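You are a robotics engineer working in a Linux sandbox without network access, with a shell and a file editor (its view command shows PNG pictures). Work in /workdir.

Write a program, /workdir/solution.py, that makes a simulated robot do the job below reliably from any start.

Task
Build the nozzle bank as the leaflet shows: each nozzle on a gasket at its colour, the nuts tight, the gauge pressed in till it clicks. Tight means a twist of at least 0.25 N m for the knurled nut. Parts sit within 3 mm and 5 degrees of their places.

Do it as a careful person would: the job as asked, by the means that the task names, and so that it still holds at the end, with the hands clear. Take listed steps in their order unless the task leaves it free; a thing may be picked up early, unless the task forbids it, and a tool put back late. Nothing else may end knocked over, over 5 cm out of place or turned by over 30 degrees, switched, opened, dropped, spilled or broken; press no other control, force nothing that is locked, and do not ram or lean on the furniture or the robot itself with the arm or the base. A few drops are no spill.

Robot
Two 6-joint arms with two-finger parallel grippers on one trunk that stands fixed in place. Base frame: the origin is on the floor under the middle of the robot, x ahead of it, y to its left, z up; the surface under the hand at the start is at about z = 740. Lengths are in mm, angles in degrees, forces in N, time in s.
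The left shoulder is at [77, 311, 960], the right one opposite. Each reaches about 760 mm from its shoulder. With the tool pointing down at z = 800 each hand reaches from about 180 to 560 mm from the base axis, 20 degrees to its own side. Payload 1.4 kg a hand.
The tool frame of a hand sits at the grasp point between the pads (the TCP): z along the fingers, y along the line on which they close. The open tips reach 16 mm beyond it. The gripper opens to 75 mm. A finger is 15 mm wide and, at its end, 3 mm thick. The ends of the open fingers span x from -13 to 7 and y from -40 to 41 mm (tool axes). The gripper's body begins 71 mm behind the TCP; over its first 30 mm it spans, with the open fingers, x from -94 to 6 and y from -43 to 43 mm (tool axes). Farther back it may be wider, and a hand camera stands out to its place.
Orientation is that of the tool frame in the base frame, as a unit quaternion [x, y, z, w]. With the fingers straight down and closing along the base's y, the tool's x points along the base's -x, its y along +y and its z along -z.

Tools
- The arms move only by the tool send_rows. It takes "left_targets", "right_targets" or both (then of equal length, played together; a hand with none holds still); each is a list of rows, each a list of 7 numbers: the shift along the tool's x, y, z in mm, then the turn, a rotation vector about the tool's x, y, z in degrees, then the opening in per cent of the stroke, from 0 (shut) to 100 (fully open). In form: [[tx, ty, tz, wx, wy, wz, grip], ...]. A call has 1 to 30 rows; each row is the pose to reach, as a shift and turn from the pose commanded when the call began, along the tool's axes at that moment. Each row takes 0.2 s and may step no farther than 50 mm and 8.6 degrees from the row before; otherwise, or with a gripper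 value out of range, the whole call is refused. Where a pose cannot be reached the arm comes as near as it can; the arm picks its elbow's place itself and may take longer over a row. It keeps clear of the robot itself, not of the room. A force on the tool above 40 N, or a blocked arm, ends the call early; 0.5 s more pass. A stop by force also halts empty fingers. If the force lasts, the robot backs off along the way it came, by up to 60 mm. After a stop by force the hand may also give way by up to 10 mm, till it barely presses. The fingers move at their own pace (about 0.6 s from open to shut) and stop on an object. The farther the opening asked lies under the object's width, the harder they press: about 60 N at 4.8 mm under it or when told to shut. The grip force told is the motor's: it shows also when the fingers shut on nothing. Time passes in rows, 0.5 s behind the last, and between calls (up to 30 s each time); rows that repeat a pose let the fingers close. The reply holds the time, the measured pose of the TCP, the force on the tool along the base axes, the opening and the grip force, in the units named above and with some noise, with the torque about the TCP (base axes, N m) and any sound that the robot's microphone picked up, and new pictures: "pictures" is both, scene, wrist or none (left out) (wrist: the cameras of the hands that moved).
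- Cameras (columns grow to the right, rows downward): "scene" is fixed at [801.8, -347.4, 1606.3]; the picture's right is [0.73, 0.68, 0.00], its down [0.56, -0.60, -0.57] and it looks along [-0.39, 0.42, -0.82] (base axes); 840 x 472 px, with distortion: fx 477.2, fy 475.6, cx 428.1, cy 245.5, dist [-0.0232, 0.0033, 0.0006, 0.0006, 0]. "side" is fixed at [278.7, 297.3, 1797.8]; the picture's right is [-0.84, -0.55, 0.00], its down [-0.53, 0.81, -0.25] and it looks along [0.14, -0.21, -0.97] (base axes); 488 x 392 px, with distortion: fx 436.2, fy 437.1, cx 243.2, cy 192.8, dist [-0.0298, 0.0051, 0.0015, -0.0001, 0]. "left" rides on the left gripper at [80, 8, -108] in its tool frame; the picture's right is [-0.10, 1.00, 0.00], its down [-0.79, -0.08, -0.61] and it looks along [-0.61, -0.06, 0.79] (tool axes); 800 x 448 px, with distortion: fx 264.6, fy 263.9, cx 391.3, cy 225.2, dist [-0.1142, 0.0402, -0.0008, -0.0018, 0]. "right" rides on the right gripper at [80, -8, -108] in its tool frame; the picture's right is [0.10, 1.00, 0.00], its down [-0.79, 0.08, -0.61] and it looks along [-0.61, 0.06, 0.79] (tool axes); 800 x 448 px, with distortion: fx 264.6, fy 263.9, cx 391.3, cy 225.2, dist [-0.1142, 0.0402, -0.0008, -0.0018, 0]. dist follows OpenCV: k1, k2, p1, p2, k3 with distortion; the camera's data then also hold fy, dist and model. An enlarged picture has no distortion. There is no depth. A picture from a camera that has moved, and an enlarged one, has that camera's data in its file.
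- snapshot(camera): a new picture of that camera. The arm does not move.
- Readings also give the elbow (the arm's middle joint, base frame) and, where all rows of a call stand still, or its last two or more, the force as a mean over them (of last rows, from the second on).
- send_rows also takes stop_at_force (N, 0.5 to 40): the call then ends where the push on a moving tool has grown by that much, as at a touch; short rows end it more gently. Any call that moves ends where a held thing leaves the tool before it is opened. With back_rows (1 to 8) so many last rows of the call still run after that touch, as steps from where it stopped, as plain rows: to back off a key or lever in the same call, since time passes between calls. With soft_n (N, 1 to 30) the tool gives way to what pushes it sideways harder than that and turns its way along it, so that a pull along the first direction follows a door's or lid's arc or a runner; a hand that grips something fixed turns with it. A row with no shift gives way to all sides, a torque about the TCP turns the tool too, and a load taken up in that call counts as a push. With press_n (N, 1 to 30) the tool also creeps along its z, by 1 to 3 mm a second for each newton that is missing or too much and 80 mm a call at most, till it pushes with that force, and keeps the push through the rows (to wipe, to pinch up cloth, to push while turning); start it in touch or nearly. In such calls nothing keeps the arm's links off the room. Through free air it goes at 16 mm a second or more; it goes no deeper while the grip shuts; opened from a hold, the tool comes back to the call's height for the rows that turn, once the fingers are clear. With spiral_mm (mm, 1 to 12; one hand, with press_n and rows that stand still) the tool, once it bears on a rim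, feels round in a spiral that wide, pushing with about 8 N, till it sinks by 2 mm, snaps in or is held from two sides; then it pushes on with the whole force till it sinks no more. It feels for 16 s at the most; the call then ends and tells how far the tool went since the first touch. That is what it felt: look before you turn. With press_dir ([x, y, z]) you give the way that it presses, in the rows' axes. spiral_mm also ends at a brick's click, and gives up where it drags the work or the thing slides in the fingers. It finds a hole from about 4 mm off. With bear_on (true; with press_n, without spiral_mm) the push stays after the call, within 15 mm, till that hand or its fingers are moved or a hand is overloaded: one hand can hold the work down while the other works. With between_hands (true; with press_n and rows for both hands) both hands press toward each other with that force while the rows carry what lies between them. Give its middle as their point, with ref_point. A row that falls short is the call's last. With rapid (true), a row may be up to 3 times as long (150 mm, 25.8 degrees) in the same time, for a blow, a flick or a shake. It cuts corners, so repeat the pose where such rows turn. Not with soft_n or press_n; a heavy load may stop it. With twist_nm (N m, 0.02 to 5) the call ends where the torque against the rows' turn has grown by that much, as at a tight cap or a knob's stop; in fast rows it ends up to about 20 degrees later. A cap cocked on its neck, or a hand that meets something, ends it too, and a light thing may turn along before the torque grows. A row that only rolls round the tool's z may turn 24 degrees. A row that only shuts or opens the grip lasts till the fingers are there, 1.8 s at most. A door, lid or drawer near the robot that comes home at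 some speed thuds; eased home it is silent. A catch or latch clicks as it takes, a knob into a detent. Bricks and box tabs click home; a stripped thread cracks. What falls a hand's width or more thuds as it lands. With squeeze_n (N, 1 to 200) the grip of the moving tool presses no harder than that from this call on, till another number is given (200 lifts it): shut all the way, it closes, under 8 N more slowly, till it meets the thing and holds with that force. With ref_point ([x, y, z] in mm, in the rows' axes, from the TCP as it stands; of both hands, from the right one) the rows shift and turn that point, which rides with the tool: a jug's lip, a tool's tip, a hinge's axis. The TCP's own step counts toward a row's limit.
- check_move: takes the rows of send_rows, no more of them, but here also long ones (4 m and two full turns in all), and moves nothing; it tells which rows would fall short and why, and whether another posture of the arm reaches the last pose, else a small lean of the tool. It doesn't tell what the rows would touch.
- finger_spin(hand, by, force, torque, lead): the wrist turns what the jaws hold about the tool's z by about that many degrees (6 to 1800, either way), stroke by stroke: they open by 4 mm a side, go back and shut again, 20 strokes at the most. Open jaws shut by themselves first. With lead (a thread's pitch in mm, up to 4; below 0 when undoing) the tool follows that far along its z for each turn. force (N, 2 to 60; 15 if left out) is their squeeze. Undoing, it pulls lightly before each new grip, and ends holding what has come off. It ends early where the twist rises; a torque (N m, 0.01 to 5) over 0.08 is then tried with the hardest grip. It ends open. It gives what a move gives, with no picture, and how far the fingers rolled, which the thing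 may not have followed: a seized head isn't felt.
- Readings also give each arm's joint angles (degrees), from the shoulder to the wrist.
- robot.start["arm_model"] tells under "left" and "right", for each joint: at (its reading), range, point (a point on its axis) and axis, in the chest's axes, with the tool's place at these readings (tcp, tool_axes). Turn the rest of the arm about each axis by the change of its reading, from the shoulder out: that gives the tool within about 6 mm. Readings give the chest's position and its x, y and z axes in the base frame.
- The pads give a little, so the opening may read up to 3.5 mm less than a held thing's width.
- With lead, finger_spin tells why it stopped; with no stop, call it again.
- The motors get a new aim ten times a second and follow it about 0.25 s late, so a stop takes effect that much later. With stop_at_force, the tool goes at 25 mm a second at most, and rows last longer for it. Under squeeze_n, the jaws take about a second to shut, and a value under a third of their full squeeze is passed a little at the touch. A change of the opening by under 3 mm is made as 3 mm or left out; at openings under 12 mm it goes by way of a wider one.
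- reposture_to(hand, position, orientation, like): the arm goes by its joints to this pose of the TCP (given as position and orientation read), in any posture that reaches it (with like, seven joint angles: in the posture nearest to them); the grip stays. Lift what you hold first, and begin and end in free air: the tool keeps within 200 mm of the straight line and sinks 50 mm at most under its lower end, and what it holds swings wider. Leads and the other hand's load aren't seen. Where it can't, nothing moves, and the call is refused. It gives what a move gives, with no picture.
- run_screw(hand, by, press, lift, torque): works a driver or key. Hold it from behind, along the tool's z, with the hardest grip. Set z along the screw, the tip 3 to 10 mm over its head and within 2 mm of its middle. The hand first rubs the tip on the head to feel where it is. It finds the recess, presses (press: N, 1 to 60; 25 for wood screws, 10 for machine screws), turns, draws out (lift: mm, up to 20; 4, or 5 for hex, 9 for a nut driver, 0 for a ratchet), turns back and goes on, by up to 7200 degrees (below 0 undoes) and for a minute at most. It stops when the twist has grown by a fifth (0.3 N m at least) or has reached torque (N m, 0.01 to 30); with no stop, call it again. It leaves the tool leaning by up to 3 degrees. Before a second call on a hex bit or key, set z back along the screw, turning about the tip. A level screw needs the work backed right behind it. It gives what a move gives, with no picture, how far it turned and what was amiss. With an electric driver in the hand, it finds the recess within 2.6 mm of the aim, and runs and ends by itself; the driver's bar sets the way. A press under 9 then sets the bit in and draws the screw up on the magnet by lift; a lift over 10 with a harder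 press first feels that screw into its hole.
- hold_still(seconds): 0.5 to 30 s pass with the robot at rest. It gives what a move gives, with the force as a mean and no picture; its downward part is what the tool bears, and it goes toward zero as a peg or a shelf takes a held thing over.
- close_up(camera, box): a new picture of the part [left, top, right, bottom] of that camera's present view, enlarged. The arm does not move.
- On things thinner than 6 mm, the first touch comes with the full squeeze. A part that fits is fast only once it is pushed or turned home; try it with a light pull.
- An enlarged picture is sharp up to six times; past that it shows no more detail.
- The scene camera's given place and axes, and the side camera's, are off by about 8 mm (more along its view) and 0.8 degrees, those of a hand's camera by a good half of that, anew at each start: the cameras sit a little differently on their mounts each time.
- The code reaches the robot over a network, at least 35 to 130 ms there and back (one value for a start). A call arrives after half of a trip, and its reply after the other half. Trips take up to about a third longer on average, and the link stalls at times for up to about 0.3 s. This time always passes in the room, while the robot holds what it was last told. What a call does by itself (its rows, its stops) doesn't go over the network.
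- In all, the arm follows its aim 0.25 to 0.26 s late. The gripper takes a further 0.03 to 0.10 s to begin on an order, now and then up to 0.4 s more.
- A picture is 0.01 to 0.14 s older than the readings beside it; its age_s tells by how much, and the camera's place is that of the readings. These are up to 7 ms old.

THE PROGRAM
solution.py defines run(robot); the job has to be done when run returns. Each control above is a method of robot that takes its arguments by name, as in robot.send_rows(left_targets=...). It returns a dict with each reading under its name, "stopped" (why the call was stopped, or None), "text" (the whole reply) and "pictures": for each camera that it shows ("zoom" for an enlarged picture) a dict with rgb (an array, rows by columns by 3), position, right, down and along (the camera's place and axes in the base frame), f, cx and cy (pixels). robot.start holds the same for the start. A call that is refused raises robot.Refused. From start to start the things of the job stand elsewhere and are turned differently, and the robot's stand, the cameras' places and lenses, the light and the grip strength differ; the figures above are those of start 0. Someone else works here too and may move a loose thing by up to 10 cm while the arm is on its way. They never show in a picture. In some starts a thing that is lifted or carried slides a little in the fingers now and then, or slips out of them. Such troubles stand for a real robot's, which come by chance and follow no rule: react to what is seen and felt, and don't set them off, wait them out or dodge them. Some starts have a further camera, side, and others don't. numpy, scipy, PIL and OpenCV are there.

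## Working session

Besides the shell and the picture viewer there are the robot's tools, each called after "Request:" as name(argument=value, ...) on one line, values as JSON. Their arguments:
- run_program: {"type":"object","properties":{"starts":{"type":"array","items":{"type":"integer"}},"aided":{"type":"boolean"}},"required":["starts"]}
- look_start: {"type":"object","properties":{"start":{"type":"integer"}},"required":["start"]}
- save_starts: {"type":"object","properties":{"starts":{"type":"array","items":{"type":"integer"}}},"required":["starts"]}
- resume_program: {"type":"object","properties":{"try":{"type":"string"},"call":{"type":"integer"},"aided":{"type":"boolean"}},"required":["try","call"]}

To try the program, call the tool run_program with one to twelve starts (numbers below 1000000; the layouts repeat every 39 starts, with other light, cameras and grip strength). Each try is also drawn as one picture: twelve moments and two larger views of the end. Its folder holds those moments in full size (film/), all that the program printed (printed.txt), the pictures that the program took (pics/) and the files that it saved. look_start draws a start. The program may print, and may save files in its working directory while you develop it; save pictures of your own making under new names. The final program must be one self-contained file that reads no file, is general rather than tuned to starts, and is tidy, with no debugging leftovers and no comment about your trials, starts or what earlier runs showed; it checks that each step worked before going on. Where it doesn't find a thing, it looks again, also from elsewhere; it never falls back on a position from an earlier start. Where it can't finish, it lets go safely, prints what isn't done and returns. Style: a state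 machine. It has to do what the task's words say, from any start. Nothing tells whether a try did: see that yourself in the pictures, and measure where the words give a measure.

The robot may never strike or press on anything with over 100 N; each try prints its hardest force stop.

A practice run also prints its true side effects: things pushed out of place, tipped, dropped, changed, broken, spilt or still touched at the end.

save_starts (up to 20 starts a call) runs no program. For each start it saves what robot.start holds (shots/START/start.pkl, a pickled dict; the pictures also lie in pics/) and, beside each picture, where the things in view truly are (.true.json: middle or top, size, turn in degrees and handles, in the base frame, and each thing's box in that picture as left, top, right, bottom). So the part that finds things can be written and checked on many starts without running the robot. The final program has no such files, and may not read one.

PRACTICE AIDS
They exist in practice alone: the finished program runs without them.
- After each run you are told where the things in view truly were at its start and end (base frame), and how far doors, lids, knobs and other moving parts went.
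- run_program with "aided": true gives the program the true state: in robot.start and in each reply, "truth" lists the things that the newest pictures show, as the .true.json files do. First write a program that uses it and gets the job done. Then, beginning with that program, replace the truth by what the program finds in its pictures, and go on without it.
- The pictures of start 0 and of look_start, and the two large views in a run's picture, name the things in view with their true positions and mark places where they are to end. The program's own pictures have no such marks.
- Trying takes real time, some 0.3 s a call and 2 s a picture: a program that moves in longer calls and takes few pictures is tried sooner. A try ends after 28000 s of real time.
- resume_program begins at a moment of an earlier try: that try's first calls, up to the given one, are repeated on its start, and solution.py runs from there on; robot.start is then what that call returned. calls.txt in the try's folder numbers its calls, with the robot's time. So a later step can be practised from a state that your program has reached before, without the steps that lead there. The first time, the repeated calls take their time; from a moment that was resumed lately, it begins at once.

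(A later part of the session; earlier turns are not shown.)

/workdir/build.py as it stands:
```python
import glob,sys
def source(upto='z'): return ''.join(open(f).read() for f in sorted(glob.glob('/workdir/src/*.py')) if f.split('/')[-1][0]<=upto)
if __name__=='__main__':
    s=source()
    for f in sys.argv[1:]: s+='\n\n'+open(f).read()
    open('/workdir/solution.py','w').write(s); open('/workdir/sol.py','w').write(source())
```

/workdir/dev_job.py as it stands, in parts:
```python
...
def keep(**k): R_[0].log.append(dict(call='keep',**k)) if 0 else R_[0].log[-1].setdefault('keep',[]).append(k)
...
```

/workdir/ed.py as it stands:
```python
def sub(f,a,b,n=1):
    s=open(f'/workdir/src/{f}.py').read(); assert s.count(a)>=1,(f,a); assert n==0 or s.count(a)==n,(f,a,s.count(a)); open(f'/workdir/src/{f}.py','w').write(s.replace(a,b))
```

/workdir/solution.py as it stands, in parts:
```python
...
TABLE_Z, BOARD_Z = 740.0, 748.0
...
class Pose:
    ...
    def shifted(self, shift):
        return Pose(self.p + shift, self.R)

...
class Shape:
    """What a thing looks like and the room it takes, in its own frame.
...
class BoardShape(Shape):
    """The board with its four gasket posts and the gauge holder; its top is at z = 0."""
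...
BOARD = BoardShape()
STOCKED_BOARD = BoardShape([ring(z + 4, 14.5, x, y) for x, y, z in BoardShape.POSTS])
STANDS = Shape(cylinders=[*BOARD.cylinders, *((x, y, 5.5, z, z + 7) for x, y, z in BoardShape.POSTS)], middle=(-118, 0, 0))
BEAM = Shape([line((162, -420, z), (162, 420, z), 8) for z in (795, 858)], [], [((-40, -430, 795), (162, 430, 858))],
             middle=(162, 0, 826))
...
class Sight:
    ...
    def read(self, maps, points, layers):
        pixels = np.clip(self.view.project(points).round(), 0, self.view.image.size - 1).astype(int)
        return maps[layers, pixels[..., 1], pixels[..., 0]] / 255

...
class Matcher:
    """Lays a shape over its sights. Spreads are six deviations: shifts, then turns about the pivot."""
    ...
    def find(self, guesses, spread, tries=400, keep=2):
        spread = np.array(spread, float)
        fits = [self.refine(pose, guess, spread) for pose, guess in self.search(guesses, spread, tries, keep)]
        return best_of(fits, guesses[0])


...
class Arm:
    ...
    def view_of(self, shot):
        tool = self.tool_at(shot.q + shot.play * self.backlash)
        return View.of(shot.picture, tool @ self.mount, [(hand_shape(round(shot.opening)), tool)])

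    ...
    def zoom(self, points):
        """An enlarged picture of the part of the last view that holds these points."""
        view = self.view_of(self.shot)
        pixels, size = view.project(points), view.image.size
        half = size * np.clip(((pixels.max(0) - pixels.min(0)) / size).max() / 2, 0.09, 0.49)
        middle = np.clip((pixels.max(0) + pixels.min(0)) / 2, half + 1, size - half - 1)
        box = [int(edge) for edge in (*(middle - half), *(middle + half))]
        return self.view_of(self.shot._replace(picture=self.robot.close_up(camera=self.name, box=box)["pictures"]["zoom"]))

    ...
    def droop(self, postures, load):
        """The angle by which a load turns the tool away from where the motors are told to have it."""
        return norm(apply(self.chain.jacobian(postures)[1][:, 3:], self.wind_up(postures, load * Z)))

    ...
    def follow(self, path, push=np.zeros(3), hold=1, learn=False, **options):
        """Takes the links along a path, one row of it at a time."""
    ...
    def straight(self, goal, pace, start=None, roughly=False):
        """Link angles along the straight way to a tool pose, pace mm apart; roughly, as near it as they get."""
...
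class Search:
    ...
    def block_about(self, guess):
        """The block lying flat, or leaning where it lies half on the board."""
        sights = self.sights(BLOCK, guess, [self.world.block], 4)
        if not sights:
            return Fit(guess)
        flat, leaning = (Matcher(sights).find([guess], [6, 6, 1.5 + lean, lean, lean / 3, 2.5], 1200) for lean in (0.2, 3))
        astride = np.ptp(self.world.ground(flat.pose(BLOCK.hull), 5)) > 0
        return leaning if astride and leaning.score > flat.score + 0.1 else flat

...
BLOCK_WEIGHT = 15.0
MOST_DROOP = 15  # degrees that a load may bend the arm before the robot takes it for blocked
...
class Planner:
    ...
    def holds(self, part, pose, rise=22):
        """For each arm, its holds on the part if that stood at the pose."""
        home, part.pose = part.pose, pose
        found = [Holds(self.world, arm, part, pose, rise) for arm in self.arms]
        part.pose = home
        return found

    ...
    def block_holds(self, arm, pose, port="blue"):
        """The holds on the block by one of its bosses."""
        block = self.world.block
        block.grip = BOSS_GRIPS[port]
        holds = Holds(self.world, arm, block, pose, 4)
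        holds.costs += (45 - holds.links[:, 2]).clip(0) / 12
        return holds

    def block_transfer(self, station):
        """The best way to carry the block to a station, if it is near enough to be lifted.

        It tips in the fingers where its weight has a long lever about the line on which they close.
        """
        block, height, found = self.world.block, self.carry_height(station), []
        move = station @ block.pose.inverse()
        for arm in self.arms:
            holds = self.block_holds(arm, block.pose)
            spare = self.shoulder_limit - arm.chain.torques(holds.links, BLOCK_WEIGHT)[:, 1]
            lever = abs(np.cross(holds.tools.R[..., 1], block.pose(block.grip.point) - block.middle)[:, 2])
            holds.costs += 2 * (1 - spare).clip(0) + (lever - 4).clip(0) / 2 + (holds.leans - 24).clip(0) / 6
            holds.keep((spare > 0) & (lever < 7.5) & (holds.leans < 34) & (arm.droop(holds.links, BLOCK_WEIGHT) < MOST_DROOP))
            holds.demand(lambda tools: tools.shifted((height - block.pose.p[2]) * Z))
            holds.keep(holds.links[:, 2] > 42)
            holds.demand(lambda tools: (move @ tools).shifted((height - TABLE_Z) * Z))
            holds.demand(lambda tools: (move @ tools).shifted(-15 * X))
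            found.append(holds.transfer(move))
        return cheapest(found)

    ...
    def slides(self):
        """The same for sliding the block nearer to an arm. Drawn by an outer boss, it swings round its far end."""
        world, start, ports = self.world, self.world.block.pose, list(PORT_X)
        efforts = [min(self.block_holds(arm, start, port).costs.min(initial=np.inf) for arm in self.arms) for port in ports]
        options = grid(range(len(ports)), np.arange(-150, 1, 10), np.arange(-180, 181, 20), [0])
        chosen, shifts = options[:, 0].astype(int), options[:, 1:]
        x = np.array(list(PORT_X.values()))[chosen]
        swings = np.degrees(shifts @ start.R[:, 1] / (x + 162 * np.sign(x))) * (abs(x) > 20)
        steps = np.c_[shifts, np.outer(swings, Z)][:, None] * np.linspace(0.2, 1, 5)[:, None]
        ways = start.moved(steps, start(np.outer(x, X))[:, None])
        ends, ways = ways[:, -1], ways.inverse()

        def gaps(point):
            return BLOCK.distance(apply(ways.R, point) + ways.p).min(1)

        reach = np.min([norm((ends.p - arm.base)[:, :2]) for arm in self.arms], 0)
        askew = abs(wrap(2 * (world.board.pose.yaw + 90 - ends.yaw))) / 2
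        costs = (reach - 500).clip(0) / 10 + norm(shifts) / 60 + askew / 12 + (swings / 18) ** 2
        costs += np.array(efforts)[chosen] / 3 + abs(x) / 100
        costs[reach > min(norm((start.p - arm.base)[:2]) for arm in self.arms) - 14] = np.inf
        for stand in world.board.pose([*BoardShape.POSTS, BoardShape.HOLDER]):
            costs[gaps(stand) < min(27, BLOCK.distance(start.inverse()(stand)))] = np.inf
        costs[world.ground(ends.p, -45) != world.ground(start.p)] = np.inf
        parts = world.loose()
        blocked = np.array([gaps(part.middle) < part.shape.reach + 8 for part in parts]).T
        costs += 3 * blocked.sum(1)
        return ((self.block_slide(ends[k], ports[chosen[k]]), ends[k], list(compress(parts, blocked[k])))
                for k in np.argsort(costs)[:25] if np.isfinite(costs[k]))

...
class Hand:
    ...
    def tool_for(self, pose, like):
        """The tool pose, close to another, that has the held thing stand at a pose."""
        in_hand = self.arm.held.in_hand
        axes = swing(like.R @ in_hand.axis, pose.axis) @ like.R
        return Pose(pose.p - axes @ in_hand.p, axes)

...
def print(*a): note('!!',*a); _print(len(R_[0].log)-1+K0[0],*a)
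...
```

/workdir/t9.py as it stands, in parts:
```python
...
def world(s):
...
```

```bash
cd /workdir && cat src/h_skills.py
```

```text
# ---------------------------------------------------------------------------- skills

# Where a hand looks from, for the left arm: x, y, z, yaw, tilt and opening.
SURVEY = [(330, 330, 950, -5, 0, 75), (280, 250, 915, -20, -20, 50), (400, 440, 900, 5, 5, 30),
          (520, 380, 920, -10, 22, 70), (470, 260, 900, -40, 25, 60), (330, 90, 890, -50, -10, 40),
          (420, 60, 900, -20, 20, 75), (330, -40, 890, -20, 12, 55), (310, 200, 890, 35, -8, 35)]
SURVEY_SHIFTS = [(0, 0, 0, 0, 0, 0), (-15, 45, 0, 25, -8, 0), (15, -25, 5, -25, 4, 0)]
PARK = (270, 400, 980, 20, 0)
NUT_PITCH, NUT_DOWN = 2.0, 41.5      # the thread's lead, and the height of a nut that is screwed down
SNUG, TIGHT = 0.21, 0.50             # torque readings, which include some 0.1 N m of the wrist's friction
CORNERS = grid([-1, 1], [-1, 1], [-1, 1])


class Hand:
    """What one arm can do at the bench."""

    def __init__(self, arm, world):
        self.arm, self.world, self.parked = arm, world, False

    def go(self, tool):
        links, reached = self.arm.solve(tool)
        if not reached:
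            raise Setback(f"the {self.arm.name} arm does not reach that far")
        self.parked = False
        self.world.travel(self.arm, links)

    def post(self, x, y, z, yaw, tilt):
        return Pose([x, self.arm.side * y, z], tool_axes(self.arm.side * yaw, tilt))

    def park(self):
        if not self.parked:
            self.go(self.post(*PARK))
            self.parked = True

    # Looking.

    def survey(self, round_number):
        """Views of this arm's side of the bench; the first ones also calibrate the arm."""
        shots = []
        for *place, opening in np.add(SURVEY, SURVEY_SHIFTS[round_number % len(SURVEY_SHIFTS)]):
            tool = self.post(*place)
            if self.arm.solve(tool)[1] and self.world.clearance(tool, 75) > 12:
                self.arm.grip = opening / 0.75
                self.go(tool)
                shots.append(self.arm.shoot())
        if len(self.arm.sightings) < 5:
            self.calibrate(shots)
        return [self.arm.view_of(shot) for shot in shots]

    def calibrate(self, shots):
        arm, board = self.arm, self.world.board.pose
        arm.find_mount(shots)
        for shot in shots:
            view, count = arm.view_of(shot), len(arm.sightings)
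            spread = np.array([15, 15, 10, 3, 3, 4]) * (1 if count == 0 else 0.4 if count < 3 else 0.2)
            matcher = Matcher([Sight(view, STOCKED_BOARD, [(BEAM, Pose())])], view.camera.p)
            fit = matcher.find([board], spread, 500 if count else 2500, 3)
            if fit.score > 0.55 and fit.shown > (0.15 if count else 0.5):
                arm.calibrate(shot, board @ fit.pose.inverse() @ view.camera, fit.information)
        if len(arm.sightings) < 5:
            raise Lost(f"the {arm.name} camera has not found the board")

    def covers(self, thing):
        held = self.arm.held
        return self.world.covers([thing]) + ([(held.shape, self.arm.tool @ held.in_hand)] if held else [])

    def find_block(self, views, spread=2.5):
        block = self.world.block
        matcher = Matcher([Sight(view, BLOCK, self.covers(block)) for view in views])
        lean = 0.25 if block.pose.tilt < 1.5 else 2
        fit = matcher.find([block.pose], [spread, spread, 1.5, lean, lean, 0.4 * spread], int(160 * spread))
        if fit.score < FOUND - 0.07:
            raise Lost("the block is not where it was")
        self.world.place_block(fit.pose)

    def find_loose(self, part):
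        """Looks at a loose part once more."""
        matcher = Matcher([Sight(self.arm.look().crop(part.middle, 50), part.shape, self.covers(part))])
        lean = 1.5 if self.world.at_rest(part.shape, part.pose) else 6
        spin = 6 * (20 < part.pose.tilt < 160)
        fit = matcher.find([part.pose], [4, 4, 0.25 * lean + 0.5, lean, lean, spin])
        if fit.score < FOUND - 0.1:
            self.world.doubts.append(part.middle)
            raise Lost(f"the {part.name} is not where it was")
        rest = self.world.at_rest(part.shape, fit.pose)
        part.pose = matcher.refine(rest, rest, np.array([3, 3, 0.1, 0.1, 0.1, spin])).pose if rest else fit.pose

    def find_in_hand(self, view):
        """Finds where the held thing sits in the fingers now, and tells whether it did."""
        thing = self.arm.held
        sight = Sight(view.within(self.arm.tool), thing.shape)
        pivot = thing.in_hand(thing.grip.point)
        guesses = [thing.in_hand.moved(np.r_[0, 0, 0, roll * Y], pivot) for roll in (0, -18, 18)]
        fit = Matcher([sight], pivot, 0.25).find(guesses, [3, 0.5, 3, 2, 7, 2], 600, 3)
        if fit.score > FOUND - 0.07:
            thing.in_hand = fit.pose
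        return fit.score > FOUND - 0.07

    def look_closely(self, *places):
        """A view and an enlarged one of some places on or over the block."""
        wide = self.arm.look()
        return wide, self.arm.zoom(np.vstack([place + 25 * CORNERS for place in places]))

    def inspect(self, port, suspects):
        """Notes which of the suspects, the lowest first, sit on a port as they should.

        What lies under a part that is fast cannot have moved; what lies over a gap has to come off.
        """
        block = self.world.block
        for part in suspects:
            part.port, part.pose = port, part.pose if part.port else Seat(port, part.shape).pose(block)
        middle = Seat(port, NUT).pose(block, 62).p
        wide, close = self.look_closely(middle)
        self.find_block([wide, close.crop(middle, 60)])
        for part in reversed(suspects):
            covered = part.shape is GASKET and any(other.pose is not None for other in suspects[1:])
            if not covered and not self.sits(part, close) and not suspects[-1].fast:
                part.pose, part.port = self.find_cocked(part, close), None
        for lower, upper in zip(suspects, suspects[1:]):
            upper.port = lower.port and upper.port

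    def sits(self, part, view):
        """Whether the view shows a part on its port, level and at the right height."""
        block, seat = self.world.block, Seat(part.port, part.shape)
        matcher = Matcher([Sight(view.crop(part.middle, 42, 4), part.shape, self.covers(part))])
        guess = seat.pose(block, 44.5 if part.shape is NUT else None)
        fit = matcher.find([guess], [0.25, 0.25, 3, 1.5, 1.5, 0])
        off = seat.pose(block).inverse() @ fit.pose
        low, high = {GASKET: (-1.75, 6), NUT: (-9, 5), GAUGE: (-4, 6)}.get(part.shape, (-3, 4.5))
        if part.shape is GASKET:
            low -= max(self.creaminess(part, guess, view), -0.4) / 0.6
        if fit.score < FOUND - 0.04 or norm(off.p[:2]) > 2.2 or off.tilt > 6 or not low < off.p[2] < high:
            return False
        height = seat.height
        if part.shape is NUT:
            height = np.clip(height + off.p[2], NUT_DOWN, height)
            part.fast &= height < NUT_DOWN + 4.7
        part.pose = seat.pose(block, height)
        return True

    def find_cocked(self, part, view):
        """The pose of a part that hangs askew on its port, if it does."""
        block, seat = self.world.block, Seat(part.port, part.shape)
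        view = view.crop(seat.pose(block, seat.entry)(part.shape.middle), 50)
        guesses = [seat.pose(block, height) @ Pose(R=turn(tilt * heading(towards)))
                   for height in np.arange(seat.entry, seat.height, -12) - 3
                   for tilt, towards in [(0, 0), *product([20], range(0, 360, 60))]]
        fit = Matcher([Sight(view, part.shape, self.covers(part))]).find(guesses, [2, 2, 2.5, 7, 7, 0], 400, 4)
        off = seat.pose(block).inverse() @ fit.pose
        bare_boss = part.shape is GASKET and (off.tilt < 8 or self.creaminess(part, fit.pose, view) < 0)
        return fit.pose if fit.score > FOUND and norm(off.p[:2]) < 10 and off.p[2] > 1.5 and not bare_boss else None

    def creaminess(self, gasket, pose, view):
        """Above zero where a gasket's top would be, if that is lighter and warmer than the metal beside its port."""
        block, covers = self.world.block.pose, self.covers(gasket)
        beside = grid(PORT_X[gasket.port] + np.array([-27, -24, 24, 27]), np.arange(-14, 26, 4), [BLOCK_TOP + 0.5])
        top, metal = (view.colour_at(points, covers) for points in (pose(rings((3.5, 10), (3.5, 11.5))), block(beside)))
        return 0.0 if top is None or metal is None else top[2] - metal[2] + 15 * (top[0] / metal[0] - 1.04)

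    # Taking and letting go.

    def tool_for(self, pose, like):
        """The tool pose, close to another, that has the held thing stand at a pose."""
        in_hand = self.arm.held.in_hand
        axes = swing(like.R @ in_hand.axis, pose.axis) @ like.R
        return Pose(pose.p - axes @ in_hand.p, axes)

    def holding(self):
        held = self.arm.held
        return bool(held) and self.arm.grip == 0 and held.grip.narrowest < self.arm.opening < held.grip.width + 3.5

    def check_hold(self):
        if not self.holding():
            raise Lost(f"the {self.arm.held.name} is not in the fingers")

    def reach_round(self, thing, tool):
        """Brings the open fingers round a thing, after a last look at it."""
        arm, grip, planned = self.arm, thing.grip, thing.pose
        way_in = tool.shifted(-np.outer([0, 0.3, 0.6, 1], LOOK_BACK * tool.axis))
        roomy = self.world.clearance(way_in, grip.opening + 12, thing, give=grip.give).min() > 3
        arm.grip = (grip.opening + 12 * (roomy and abs(tool.R[2, 1]) < 0.15)) / 0.75
        self.go(way_in[-1])
        if thing.shape is BLOCK or thing.port:
            self.find_block([arm.look()])
        else:
            self.find_loose(thing)
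        if norm(thing.pose(grip.point) - planned(grip.point)) > 12 or angle(planned.axis, thing.pose.axis) > 14:
            raise Setback(f"the {thing.name} stands a little differently")
        axes = swing(planned.axis, thing.pose.axis) @ tool.R
        tool = aim = Pose(thing.pose(grip.point) - axes @ grip.pad, axes)
        for leeway in (0, 1, 2):
            arm.settle(tool.shifted(-grip.above * tool.axis), -12 * tool.axis, 1.1, grip.pad)
            arm.slide(aim, 4)
            miss = tool(grip.pad) - arm.tool(grip.pad)
            if (abs(miss @ axes) - leeway < [3, 3.5, 3]).all():
                return tool
            aim = aim.shifted(np.clip(0.6 * miss, -3, 3))
        raise Lost(f"the fingers do not get round the {thing.name}")

    def take(self, thing, tool):
        arm, grip = self.arm, thing.grip
        self.reach_round(thing, tool)
        arm.set_opening(0, squeeze_n=grip.squeeze)
        in_hand = arm.tool.inverse() @ thing.pose
        thing.in_hand = in_hand.shifted(-in_hand(grip.point)[1] * Y)
        arm.held, thing.port = thing, None
        self.check_hold()

    def pick(self, part, tool):
        """Takes a part up, at first with a light pull. A gauge that stays in its port is pressed home."""
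        arm, port = self.arm, part.port
        on_block = self.world.room(part.pose.p[None], [self.world.block]) < 8
        self.take(part, tool)
        start, way_out = arm.tool, self.world.way_out(part)
        arm.slide(start.shifted(LIGHT_PULL * Z), 5)
        self.check_hold()
        if on_block and arm.tool.p[2] < start.p[2] + 6:
            arm.slide(start, 5)
            if port:
                self.press()
            self.let_go()
            part.port, part.fast = port, bool(port)
            raise Lost(f"the {part.name} does not come up")
        if way_out > LIGHT_PULL:
            arm.slide(start.shifted(way_out * Z), 5)

    def let_go(self):
        arm, thing = self.arm, self.arm.held
        pose = arm.tool @ thing.in_hand
        if thing.shape is BLOCK:
            self.world.place_block(self.world.grounded(BLOCK, level(*pose.p, pose.yaw)))
        else:
            thing.pose = pose if self.holding() else None
        thing.in_hand, arm.held, arm.load = None, None, 0.0
        arm.set_opening(thing.grip.opening)

    def step_back(self):
        tool = self.arm.tool
        self.arm.follow(self.arm.straight(tool.shifted(-LOOK_BACK * tool.axis), 6, roughly=True))

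    def set_down(self, tool):
        """Stands or lays the held part on the bench, with the tool about at that pose."""
        arm, part = self.arm, self.arm.held
        self.go(tool.shifted(22 * Z))
        self.check_hold()
        self.find_in_hand(arm.look().crop((arm.tool @ part.in_hand)(part.shape.middle), 45))
        pose = tool @ part.in_hand
        if pose.tilt < 25:
            upright = self.tool_for(Pose(pose.p), tool)
            tool = upright if arm.solve(upright)[1] and self.world.clearance(upright, arm.opening) > 0 else tool
            pose = tool @ part.in_hand
        arm.slide(tool.shifted(self.world.grounded(part.shape, pose).p - pose.p - 3 * Z), 3, hold=2)
        self.let_go()
        self.step_back()
        tilt = min(part.shape.rests, key=lambda rest: abs(rest - part.pose.tilt))
        part.pose = self.world.rest(part.shape, part.middle, tilt, azimuth(part.pose.axis))
        self.find_loose(part)

    def nudge(self, part, start, end):
        """Pushes a part over the bench with the fingertips."""
        arm, planned = self.arm, part.middle
        arm.grip = FINGERTIPS.opening / 0.75
        self.go(start.shifted(-LOOK_BACK * start.axis))
        self.find_loose(part)
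        drift = (part.middle - planned) * [1, 1, 0]
        arm.settle(start.shifted(drift - FINGERTIPS.above * start.axis), -12 * start.axis, 1.1, FINGERTIPS.pad)
        for tool in (start, end):
            arm.slide(tool.shifted(drift), 4)
        self.step_back()

    # Work on the block.

    def insert(self, seat, like):
        """Lowers the held part over its guide, if need be at spots all round; tells whether it is caught."""
        arm, part, block = self.arm, self.arm.held, self.world.block
        self.go(self.tool_for(seat.pose(block, seat.entry + 16), like))
        self.check_hold()
        held, place = (arm.tool @ part.in_hand)(part.shape.middle), seat.pose(block).p
        wide, close = self.look_closely(held, place)
        if not self.find_in_hand(close.crop(held, 40, 4)):
            raise Setback(f"the {part.name} does not sit in the fingers as it should")
        self.find_block([wide, close.crop(place, 60)])
        over, home = (self.tool_for(seat.pose(block, height), like)
                      for height in (seat.entry + 4, seat.height + 0.6 * part.grip.give - 1))
        for offset in (0, *seat.play * heading([0, 180, 60, 240, 120, 300])):
            arm.settle(over.shifted(offset), 12 * Z, 0.65, part.in_hand.p)
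            arm.slide(home.shifted(offset), 3)
            if self.height_on_block() <= seat.caught:
                return True
        arm.slide(over.shifted(12 * Z), 5)
        return False

    def height_on_block(self):
        return (self.world.block.pose.inverse() @ self.arm.tool @ self.arm.held.in_hand).p[2]

    def seat_part(self, seat, like):
        arm, part = self.arm, self.arm.held
        arm.heard = ""
        if not any(self.insert(seat, like) for _ in range(2)):
            raise Setback(f"the {part.name} does not go on")
        part.fast = part.shape is GAUGE and self.press()
        self.let_go()
        self.step_back()
        self.check_port(seat.port, part)

    def check_port(self, port, newcomer=None):
        suspects = [part for part in self.world.parts if part.port == port or part is newcomer]
        self.inspect(port, suspects)
        for part in suspects:
            if not part.port:
                raise (Lost if part.pose is None else Setback)(f"the {part.name} does not sit on its place")

    def press(self):
        """Pushes the held gauge down, harder and harder, and tells whether it clicked."""
        arm, force = self.arm, 0
        with suppress(Setback):
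            goal = arm.straight(arm.tool.shifted(-3 * Z), 5)[-1]
            while force < 32 and not self.clicked():
                arm.follow([goal] * 5, -np.linspace(force, force + 8, 6)[1:, None] * Z)
                force += 8
            arm.follow([arm.links] * 6, -np.linspace(force, 0, 7)[1:, None] * Z)
        return self.clicked()

    def clicked(self):
        return "snap" in self.arm.heard or "click" in self.arm.heard

    def swung(self, tool, nut, first, last):
        """Link angles that take the tool round the nut, from one clockwise turn to another."""
        turns = np.linspace(first, last, int(abs(last - first) / 6.6) + 2)[1:]
        path, reached = self.arm.solve(tool.moved(np.outer(turns, np.r_[0, 0, 0, -Z]), nut.pose.p))
        if not reached.all():
            raise Setback(f"the {self.arm.name} arm has no room to turn the nut")
        return path

    def stroke(self, nut, ends, squeeze, limit):
        """Turns the nut to one angle after another; tells how far, and whether the twist passed the limit."""
        arm = self.arm
        arm.set_opening(0, squeeze_n=squeeze)
        if abs(arm.opening - GRIPS[NUT].width) > 3:
            raise Setback("the fingers have missed the nut")
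        start, turned = arm.tool, 0.0
        for end in ends:
            arm.follow(self.swung(start, nut, turned, end), -3 * Z)
            turned, resists = end, arm.reply[f"{arm.name}_moment"][2] > limit
            if resists:
                break
        arm.set_opening(GRIPS[NUT].opening)
        return turned, resists

    def tighten(self, nut, tool, span):
        """Runs a nut down stroke by stroke, then twists it tight in small steps with the hardest grip."""
        arm, block, seat = self.arm, self.world.block, Seat(nut.port, NUT)
        tool, snug = self.reach_round(nut, tool), False
        for count in range(int(1500 / span) + 6):
            if snug:
                (turned, nut.fast), snug = self.stroke(nut, np.arange(3, 22, 1.5), 200, TIGHT), False
            else:
                turned, snug = self.stroke(nut, np.linspace(20, span, int(span / 55) + 2), 32, SNUG)
                snug |= count * span > 1250
            if nut.fast:
                break
            sunk = min(turned * NUT_PITCH / 360, (nut.pose.p - seat.pose(block, NUT_DOWN).p)[2])
            nut.pose, tool = nut.pose.shifted(-sunk * Z), tool.shifted(-sunk * Z)
            back = self.swung(tool.shifted(6 * Z), nut, turned, 0)
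            arm.follow([*back, *arm.straight(tool, 3.5, back[-1])], learn=True)
        self.step_back()
        self.check_port(nut.port)
        if not nut.fast:
            raise Setback("the nut has not come tight")

    # The block.

    def slide_block(self, tool):
        """Draws the held block over the bench, easing its weight and leaning against its friction."""
        arm = self.arm
        tool = Pose(np.r_[tool.p[:2], arm.tool.p[2]], tool.R)
        start, way = self.world.block.pose, unit(tool.p - arm.tool.p)
        for force in (8, 11, 13):
            path = np.vstack([[arm.links] * 4, arm.straight(tool, 5)])
            shares = np.minimum(np.arange(1, len(path) + 1) / 4, 1) if force == 8 else np.ones(len(path))
            arm.follow(path, np.outer(shares, 6 * Z + force * way), hold=3)
            self.check_hold()
            if (tool.p - arm.tool.p) @ way < 6:
                break
        self.leave_block()
        if norm(self.world.block.pose.p - start.p) < 6:
            raise Setback("the block does not slide")

    def lift_block(self, height):
        """Takes up the block's weight and raises it, at first only a little, to see that it comes."""
        arm, start = self.arm, self.arm.tool
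        goal, arm.load = start.shifted((height - self.world.block.pose.p[2]) * Z), BLOCK_WEIGHT
        path = np.vstack([[arm.links] * 6, arm.straight(start.shifted(28 * Z), 4)])
        arm.follow(path, (np.arange(1, len(path) + 1) / 6 - 1).clip(None, 0)[:, None] * arm.load * Z)
        if arm.tool.p[2] < start.p[2] + 4:
            raise Setback("the block is too heavy at this reach")
        arm.follow(arm.straight(goal, 4, path[-1]))
        self.check_hold()
        self.find_in_hand(arm.look())
        arm.load += np.clip(0.2 * (goal.p - arm.tool.p)[2], 0, 4)

    def carry_block(self, station, like, height):
        arm = self.arm
        sag = height - (arm.tool @ arm.held.in_hand)(BLOCK.hull)[:, 2].min()
        raised = arm.straight(arm.tool.shifted(np.clip(sag - 4, 0, 28) * Z), 30, roughly=True)[-1]
        arm.follow([*[raised] * 4, *arm.straight(self.tool_for(station.shifted((height - TABLE_Z) * Z), like), 10, raised)])
        self.check_hold()
        self.find_in_hand(arm.look())
        upright = self.tool_for(station, like)
        links, reached = arm.solve(upright)
        self.lower_block(upright if reached and arm.clears_itself(links, arm.opening) else like)

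    def lower_block(self, tool):
        """Lowers the block, and hands its weight over to the bench before letting go."""
        arm = self.arm
        path = arm.straight(tool.shifted(-3 * Z), 4)
        shares = np.r_[np.zeros(len(path)), np.linspace(0, 1, 8)]
        arm.follow([*path, *[path[-1]] * 8], -shares[:, None] * arm.load * Z)
        self.leave_block()

    def leave_block(self):
        self.let_go()
        self.step_back()
        self.find_block([self.arm.look()], 12)

    def put_down_here(self):
        """Lowers whatever is held straight down, till it rests on something, and lets go."""
        arm, thing = self.arm, self.arm.held
        tool = arm.tool.shifted(-self.world.way_down(thing, arm.tool @ thing.in_hand) * Z)
        if thing.shape is BLOCK:
            return self.lower_block(tool)
        arm.slide(tool, 4)
        self.let_go()
        self.step_back()
```

```bash
cd /workdir && cat src/i_job.py
```

```text
# ---------------------------------------------------------------------------- the job

MOST_SETBACKS, MOST_IN_A_ROW, MOST_ROUNDS = 40, 7, 30


class Job:
    """The state machine. Each state is a method that returns the next one, or None at the end."""

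    def __init__(self, robot):
        self.robot, self.arms = robot, [Arm(robot, name) for name in ("left", "right")]
        self.world = self.planner = self.hand = self.part = self.seat = self.transfer = self.station = None
        self.hands, self.candidates, self.setbacks, self.rounds = [], [], Counter(), Counter()
        self.surveys = self.recoveries = 0
        self.lost = False

    def run(self):
        state = self.find_bench
        while state:
            try:
                state = state()
            except (Setback, self.robot.Refused) as setback:
                print(f"Setback: {setback}")
                state = self.after(setback, state)
        undone = self.undone()
        print("Not done: " + "; ".join(undone) if undone else "The nozzle bank is built.")

    def after(self, setback, state):
        """The state that follows a setback. Setbacks are counted by what was still undone."""
        stage = len(self.undone())
        self.setbacks[stage] += 1
        self.lost |= isinstance(setback, Lost) or self.setbacks[stage] % 3 == 0
        if state == self.fetch_block and self.hand.holding():
            self.planner.shoulder_limit -= 0.8
        elif state == self.pick:
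            self.world.mishaps.append((self.part.shape, self.transfer.take))
        elif state == self.fit and self.hand.holding():
            self.world.mishaps.append((self.part.shape, self.transfer.put))
        if self.setbacks[stage] > MOST_IN_A_ROW + 3:
            return None
        return self.recover if self.world else self.find_bench

    def out_of_tries(self):
        return self.setbacks[len(self.undone())] >= MOST_IN_A_ROW or sum(self.setbacks.values()) >= MOST_SETBACKS

    def steps(self):
        """The leaflet's steps that are still to do, in its order: what to do, with which parts, where."""
        world = self.world
        ports = sorted(PORT_X, key=lambda port: -world.block.pose([PORT_X[port], 0, 0])[1])
        wanted = [(world.gaskets, port) for port in ports]
        wanted += [([nozzle for nozzle in world.nozzles if nozzle.shape is NOZZLES[port]], port) for port in ports]
        wanted += [(world.nuts, port) for port in ports]
        steps = [("put on", parts, port) for parts, port in wanted if not any(p.port == port for p in parts)]
        steps += [("tighten", world.nuts, port) for port in ports if not any(n.port == port and n.fast for n in world.nuts)]
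        return steps + [("press in", [world.gauge], "gauge")] * (not world.gauge.fast)

    def undone(self):
        if not self.world or self.world.block.pose is None:
            return ["find the block, and all that follows"]
        return [f"{action} the {parts[0].name} at the {port} port" for action, parts, port in self.steps()]

    def use(self, arm):
        """The hand of that arm, with the other one out of its way."""
        for hand in self.hands:
            if hand.arm is not arm:
                self.hand = hand
                hand.park()
        self.hand = self.hands[self.arms.index(arm)]
        return self.hand

    def plan_any(self, parts, seat, avoid=()):
        """Plans the next move of the first of these parts that can be moved."""
        for self.part in parts:
            self.transfer = self.planner.next_transfer(self.part, seat, avoid)
            if self.transfer:
                return True
        return False

    def look_round(self):
        """Views of the whole bench, from other places than last time."""
        self.surveys += 1
        return [view for arm in self.arms for view in self.use(arm).survey(self.surveys - 1)]

    def take_block(self):
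        self.world.block.grip = self.transfer.grip
        self.use(self.transfer.arm).take(self.world.block, self.transfer.take)
        return self.hand

    # States.

    def find_bench(self):
        cameras = [name for name in ("scene", "side") if name in self.robot.start["pictures"]]
        camera = cameras[sum(self.setbacks.values()) % len(cameras)]
        reply = self.robot.snapshot(camera=camera) if self.setbacks else self.robot.start
        fit = find_board(View.of(reply["pictures"][camera]))
        if fit.score < FOUND:
            raise Lost(f"the {camera} camera does not show the board")
        self.set_up(level(*fit.pose.p[:2], BOARD_Z, fit.pose.yaw))
        return self.survey

    def set_up(self, board):
        self.world = World(board)
        self.planner = Planner(self.world, self.arms)
        self.hands = [Hand(arm, self.world) for arm in self.arms]

    def survey(self):
        """Looks over the whole bench for the block and the loose parts."""
        world = self.world
        search = Search(world, self.look_round())
        search.beam()
        fit = search.block()
        if fit.score < FOUND - 0.07:
            raise Lost("the block is nowhere to be seen")
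        world.place_block(fit.pose)
        loose = [part for part in world.parts if not part.port]
        for part in loose:
            part.pose = None
        search.parts(loose)
        if any(part.pose is None for part in loose):
            search.views += self.look_round()
            search.parts(loose)
        self.lost = False
        return self.inspect if self.surveys > 1 and self.planner.block_is_handy() else self.choose

    def inspect(self):
        """Looks at every port that has loose parts on it, or that a missing part may have landed on."""
        world = self.world
        for port in (*PORT_X, "gauge"):
            seated = [part for part in world.parts if part.port == port]
            due = [parts for _, parts, place in self.steps() if place == port][:1]
            strays = [part for parts in due for part in parts if part.pose is None][:1]
            view = (seated or strays) and not any(part.fast for part in seated) and self.planner.lookout(port)
            if view:
                hand = self.use(view[0])
                hand.arm.grip = GRIPS[NUT].opening / 0.75
                hand.go(view[1])
                hand.inspect(port, [part for part in world.parts if part in seated + strays])
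                if any(part.pose is None for part in seated):
                    raise Lost(f"a part has left the {port} port")
        return self.choose

    def choose(self):
        """Picks the next step in the leaflet's order."""
        steps = self.steps()
        self.rounds[len(steps)] += 1
        if not steps or self.rounds[len(steps)] > MOST_ROUNDS:
            return self.finish
        if not self.planner.block_is_handy():
            return self.plan_block
        action, self.candidates, port = steps[0]
        self.seat = Seat(port, self.candidates[0].shape)
        if action == "tighten":
            self.part = next(nut for nut in self.candidates if nut.port == port)
            return self.tighten
        return self.plan_part

    def plan_block(self):
        """Finds how to bring the block into easy reach: carried, or at first slid nearer."""
        for moves, state in ((self.planner.carries, self.fetch_block), (self.planner.slides, self.slide_block)):
            for self.transfer, self.station, blockers in moves():
                if self.transfer and not blockers:
                    return state
                if self.transfer and self.plan_any(blockers[:1], None, [Thing("station", BLOCK, self.station)]):
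                    return self.pick
        raise Lost("there is no way to fetch the block")

    def slide_block(self):
        self.take_block().slide_block(self.transfer.put)
        return self.choose

    def fetch_block(self):
        hand, height = self.take_block(), self.planner.carry_height(self.station)
        hand.lift_block(height)
        hand.carry_block(self.station, self.transfer.put, height)
        return self.choose

    def plan_part(self):
        """Finds how to bring a part to its seat. What lies on that seat, or hems the part in, goes first."""
        place, loose = self.seat.pose(self.world.block).p, self.world.loose()
        on_seat = [part for part in loose if norm((part.middle - place)[:2]) < 34]
        free = [part for part in self.candidates if part in loose or part.port == self.seat.port]
        if not free:
            raise Lost(f"no {self.candidates[0].name} has been found")
        free.sort(key=lambda part: (part not in on_seat, -part.middle[1]))
        in_the_way = [part for part in on_seat if part not in free]
        crowd = [part for part in loose if part not in free and norm(part.middle - free[0].middle) < 65]
        if self.plan_any(in_the_way, None) or self.plan_any(free, self.seat) or self.plan_any(crowd, None):
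            return self.pick
        self.world.doubts += [part.middle for part in free]
        self.part, self.transfer = free[0], self.planner.nudge(free[0])
        if not self.transfer:
            raise Lost(f"there is no way to take the {self.part.name}")
        return self.nudge

    def nudge(self):
        self.use(self.transfer.arm).nudge(self.part, self.transfer.take, self.transfer.put)
        return self.survey

    def pick(self):
        self.part.grip = self.transfer.grip
        self.use(self.transfer.arm).pick(self.part, self.transfer.take)
        return self.fit if self.transfer.seat else self.set_down

    def set_down(self):
        self.hand.set_down(self.transfer.put)
        return self.choose

    def fit(self):
        self.hand.seat_part(self.seat, self.transfer.put)
        return self.choose

    def tighten(self):
        stroke = self.planner.spin(self.part)
        if not stroke:
            raise Lost("there is no room to turn the nut")
        self.use(stroke[0]).tighten(self.part, *stroke[1:])
        return self.choose

    def recover(self):
        """Frees the hand that was at work. What it holds is put away, or failing that put down."""
        hand, arm = self.hand, self.hand.arm
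        self.recoveries += 1
        if hand.holding() and self.recoveries < 4:
            tool = self.recoveries == 1 and arm.held.shape is not BLOCK and self.planner.put_away(arm)
            if tool:
                arm.back_off(self.world.way_out(arm.held))
                hand.set_down(tool)
            else:
                self.lost |= arm.held.shape is not BLOCK
                hand.put_down_here()
        else:
            if arm.held:
                self.lost = True
                hand.let_go()
            elif arm.grip == 0:
                arm.set_opening(arm.opening + 13)
        arm.back_off(30 if arm.tool.p[2] < 850 else 2)
        self.recoveries = 0
        return self.finish if self.out_of_tries() else self.survey if self.lost else self.choose

    def finish(self):
        for self.hand in self.hands:
            self.hand.park()


def run(robot):
    Job(robot).run()
```

```bash
cd /workdir && cp -r src src_bak10 && python3 build.py && awk 'length>120{print FILENAME":"FNR": "length}' src/*.py; python3 -m pyflakes solution.py 2>&1 | head; python3 - <<'E'
import ast,re,collections
s=open('/workdir/solution.py').read(); t=ast.parse(s)
names=collections.Counter(re.findall(r'[A-Za-z_]\w*',s))
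for n in ast.walk(t):
    if isinstance(n,(ast.FunctionDef,ast.ClassDef)):
        if names[n.name]<2: print('unused def',n.name)
    if isinstance(n,ast.Name) and isinstance(n.ctx,ast.Store) and names[n.id]<2: print('unused name',n.id,n.lineno)
    if isinstance(n,ast.Attribute) and isinstance(n.ctx,ast.Store) and names[n.attr]<2: print('unused attr',n.attr,n.lineno)
    if isinstance(n,ast.alias) and names[(n.asname or n.name)]<2: print('unused import',n.name)
# unused locals/args
for f in ast.walk(t):
    if isinstance(f,ast.FunctionDef):
        st={n.id for n in ast.walk(f) if isinstance(n,ast.Name) and isinstance(n.ctx,ast.Store)}|{a.arg for a in f.args.args}
        ld={n.id for n in ast.walk(f) if isinstance(n,ast.Name) and isinstance(n.ctx,ast.Load)}
        u=st-ld-{'_','self','cls'}
        if u: print(f.name,u)
E
```

```text
src/b_shapes.py:156: 123
src/d_arm.py:193: 123
src/f_search.py:67: 123
src/g_plan.py:309: 126
src/g_plan.py:324: 124
src/h_skills.py:408: 124
src/i_job.py:55: 124
python3.13: No module named pyflakes
unused def __matmul__
unused def __call__
unused def __getitem__
unused def __len__
edges {'eye'}
```

```bash
cd /workdir && cat ed.py && python3 - <<'E'
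from ed import sub
sub('b_shapes','''STANDS = Shape(cylinders=[*BOARD.cylinders, *((x, y, 5.5, z, z + 7) for x, y, z in BoardShape.POSTS)], middle=(-118, 0, 0))''',
'''STANDS = Shape(cylinders=[*BOARD.cylinders, *((x, y, 5.5, z, z + 7) for x, y, z in BoardShape.POSTS)],
               middle=(-118, 0, 0))''')
sub('d_arm','''        return self.view_of(self.shot._replace(picture=self.robot.close_up(camera=self.name, box=box)["pictures"]["zoom"]))''',
'''        picture = self.robot.close_up(camera=self.name, box=box)["pictures"]["zoom"]
        return self.view_of(self.shot._replace(picture=picture))''')
sub('f_search','''        flat, leaning = (Matcher(sights).find([guess], [6, 6, 1.5 + lean, lean, lean / 3, 2.5], 1200) for lean in (0.2, 3))''',
'''        flat, leaning = (Matcher(sights).find([guess], [6, 6, 1.5 + lean, lean, lean / 3, 2.5], 1200)
                         for lean in (0.2, 3))''')
sub('g_plan','''            holds.keep((spare > 0) & (lever < 7.5) & (holds.leans < 34) & (arm.droop(holds.links, BLOCK_WEIGHT) < MOST_DROOP))''',
'''            droop = arm.droop(holds.links, BLOCK_WEIGHT)
            holds.keep((spare > 0) & (lever < 7.5) & (holds.leans < 34) & (droop < MOST_DROOP))''')
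sub('g_plan','''        efforts = [min(self.block_holds(arm, start, port).costs.min(initial=np.inf) for arm in self.arms) for port in ports]''',
'''        efforts = [min(self.block_holds(arm, start, port).costs.min(initial=np.inf) for arm in self.arms)
                   for port in ports]''')
sub('h_skills','''        arm.follow([*[raised] * 4, *arm.straight(self.tool_for(station.shifted((height - TABLE_Z) * Z), like), 10, raised)])''',
'''        over = self.tool_for(station.shifted((height - TABLE_Z) * Z), like)
        arm.follow([*[raised] * 4, *arm.straight(over, 10, raised)])''')
sub('i_job','''        steps += [("tighten", world.nuts, port) for port in ports if not any(n.port == port and n.fast for n in world.nuts)]''',
'''        tight = [nut.port for nut in world.nuts if nut.fast]
        steps += [("tighten", world.nuts, port) for port in ports if port not in tight]''')
E
python3 build.py && awk 'length>120{print FILENAME":"FNR": "length}' src/*.py; python3 build.py dev_rec.py dev_job.py dev_drop.py; python3 -c "import ast;ast.parse(open('/workdir/solution.py').read())"
```

```text
def sub(f,a,b,n=1):
    s=open(f'/workdir/src/{f}.py').read(); assert s.count(a)>=1,(f,a); assert n==0 or s.count(a)==n,(f,a,s.count(a)); open(f'/workdir/src/{f}.py','w').write(s.replace(a,b))
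```

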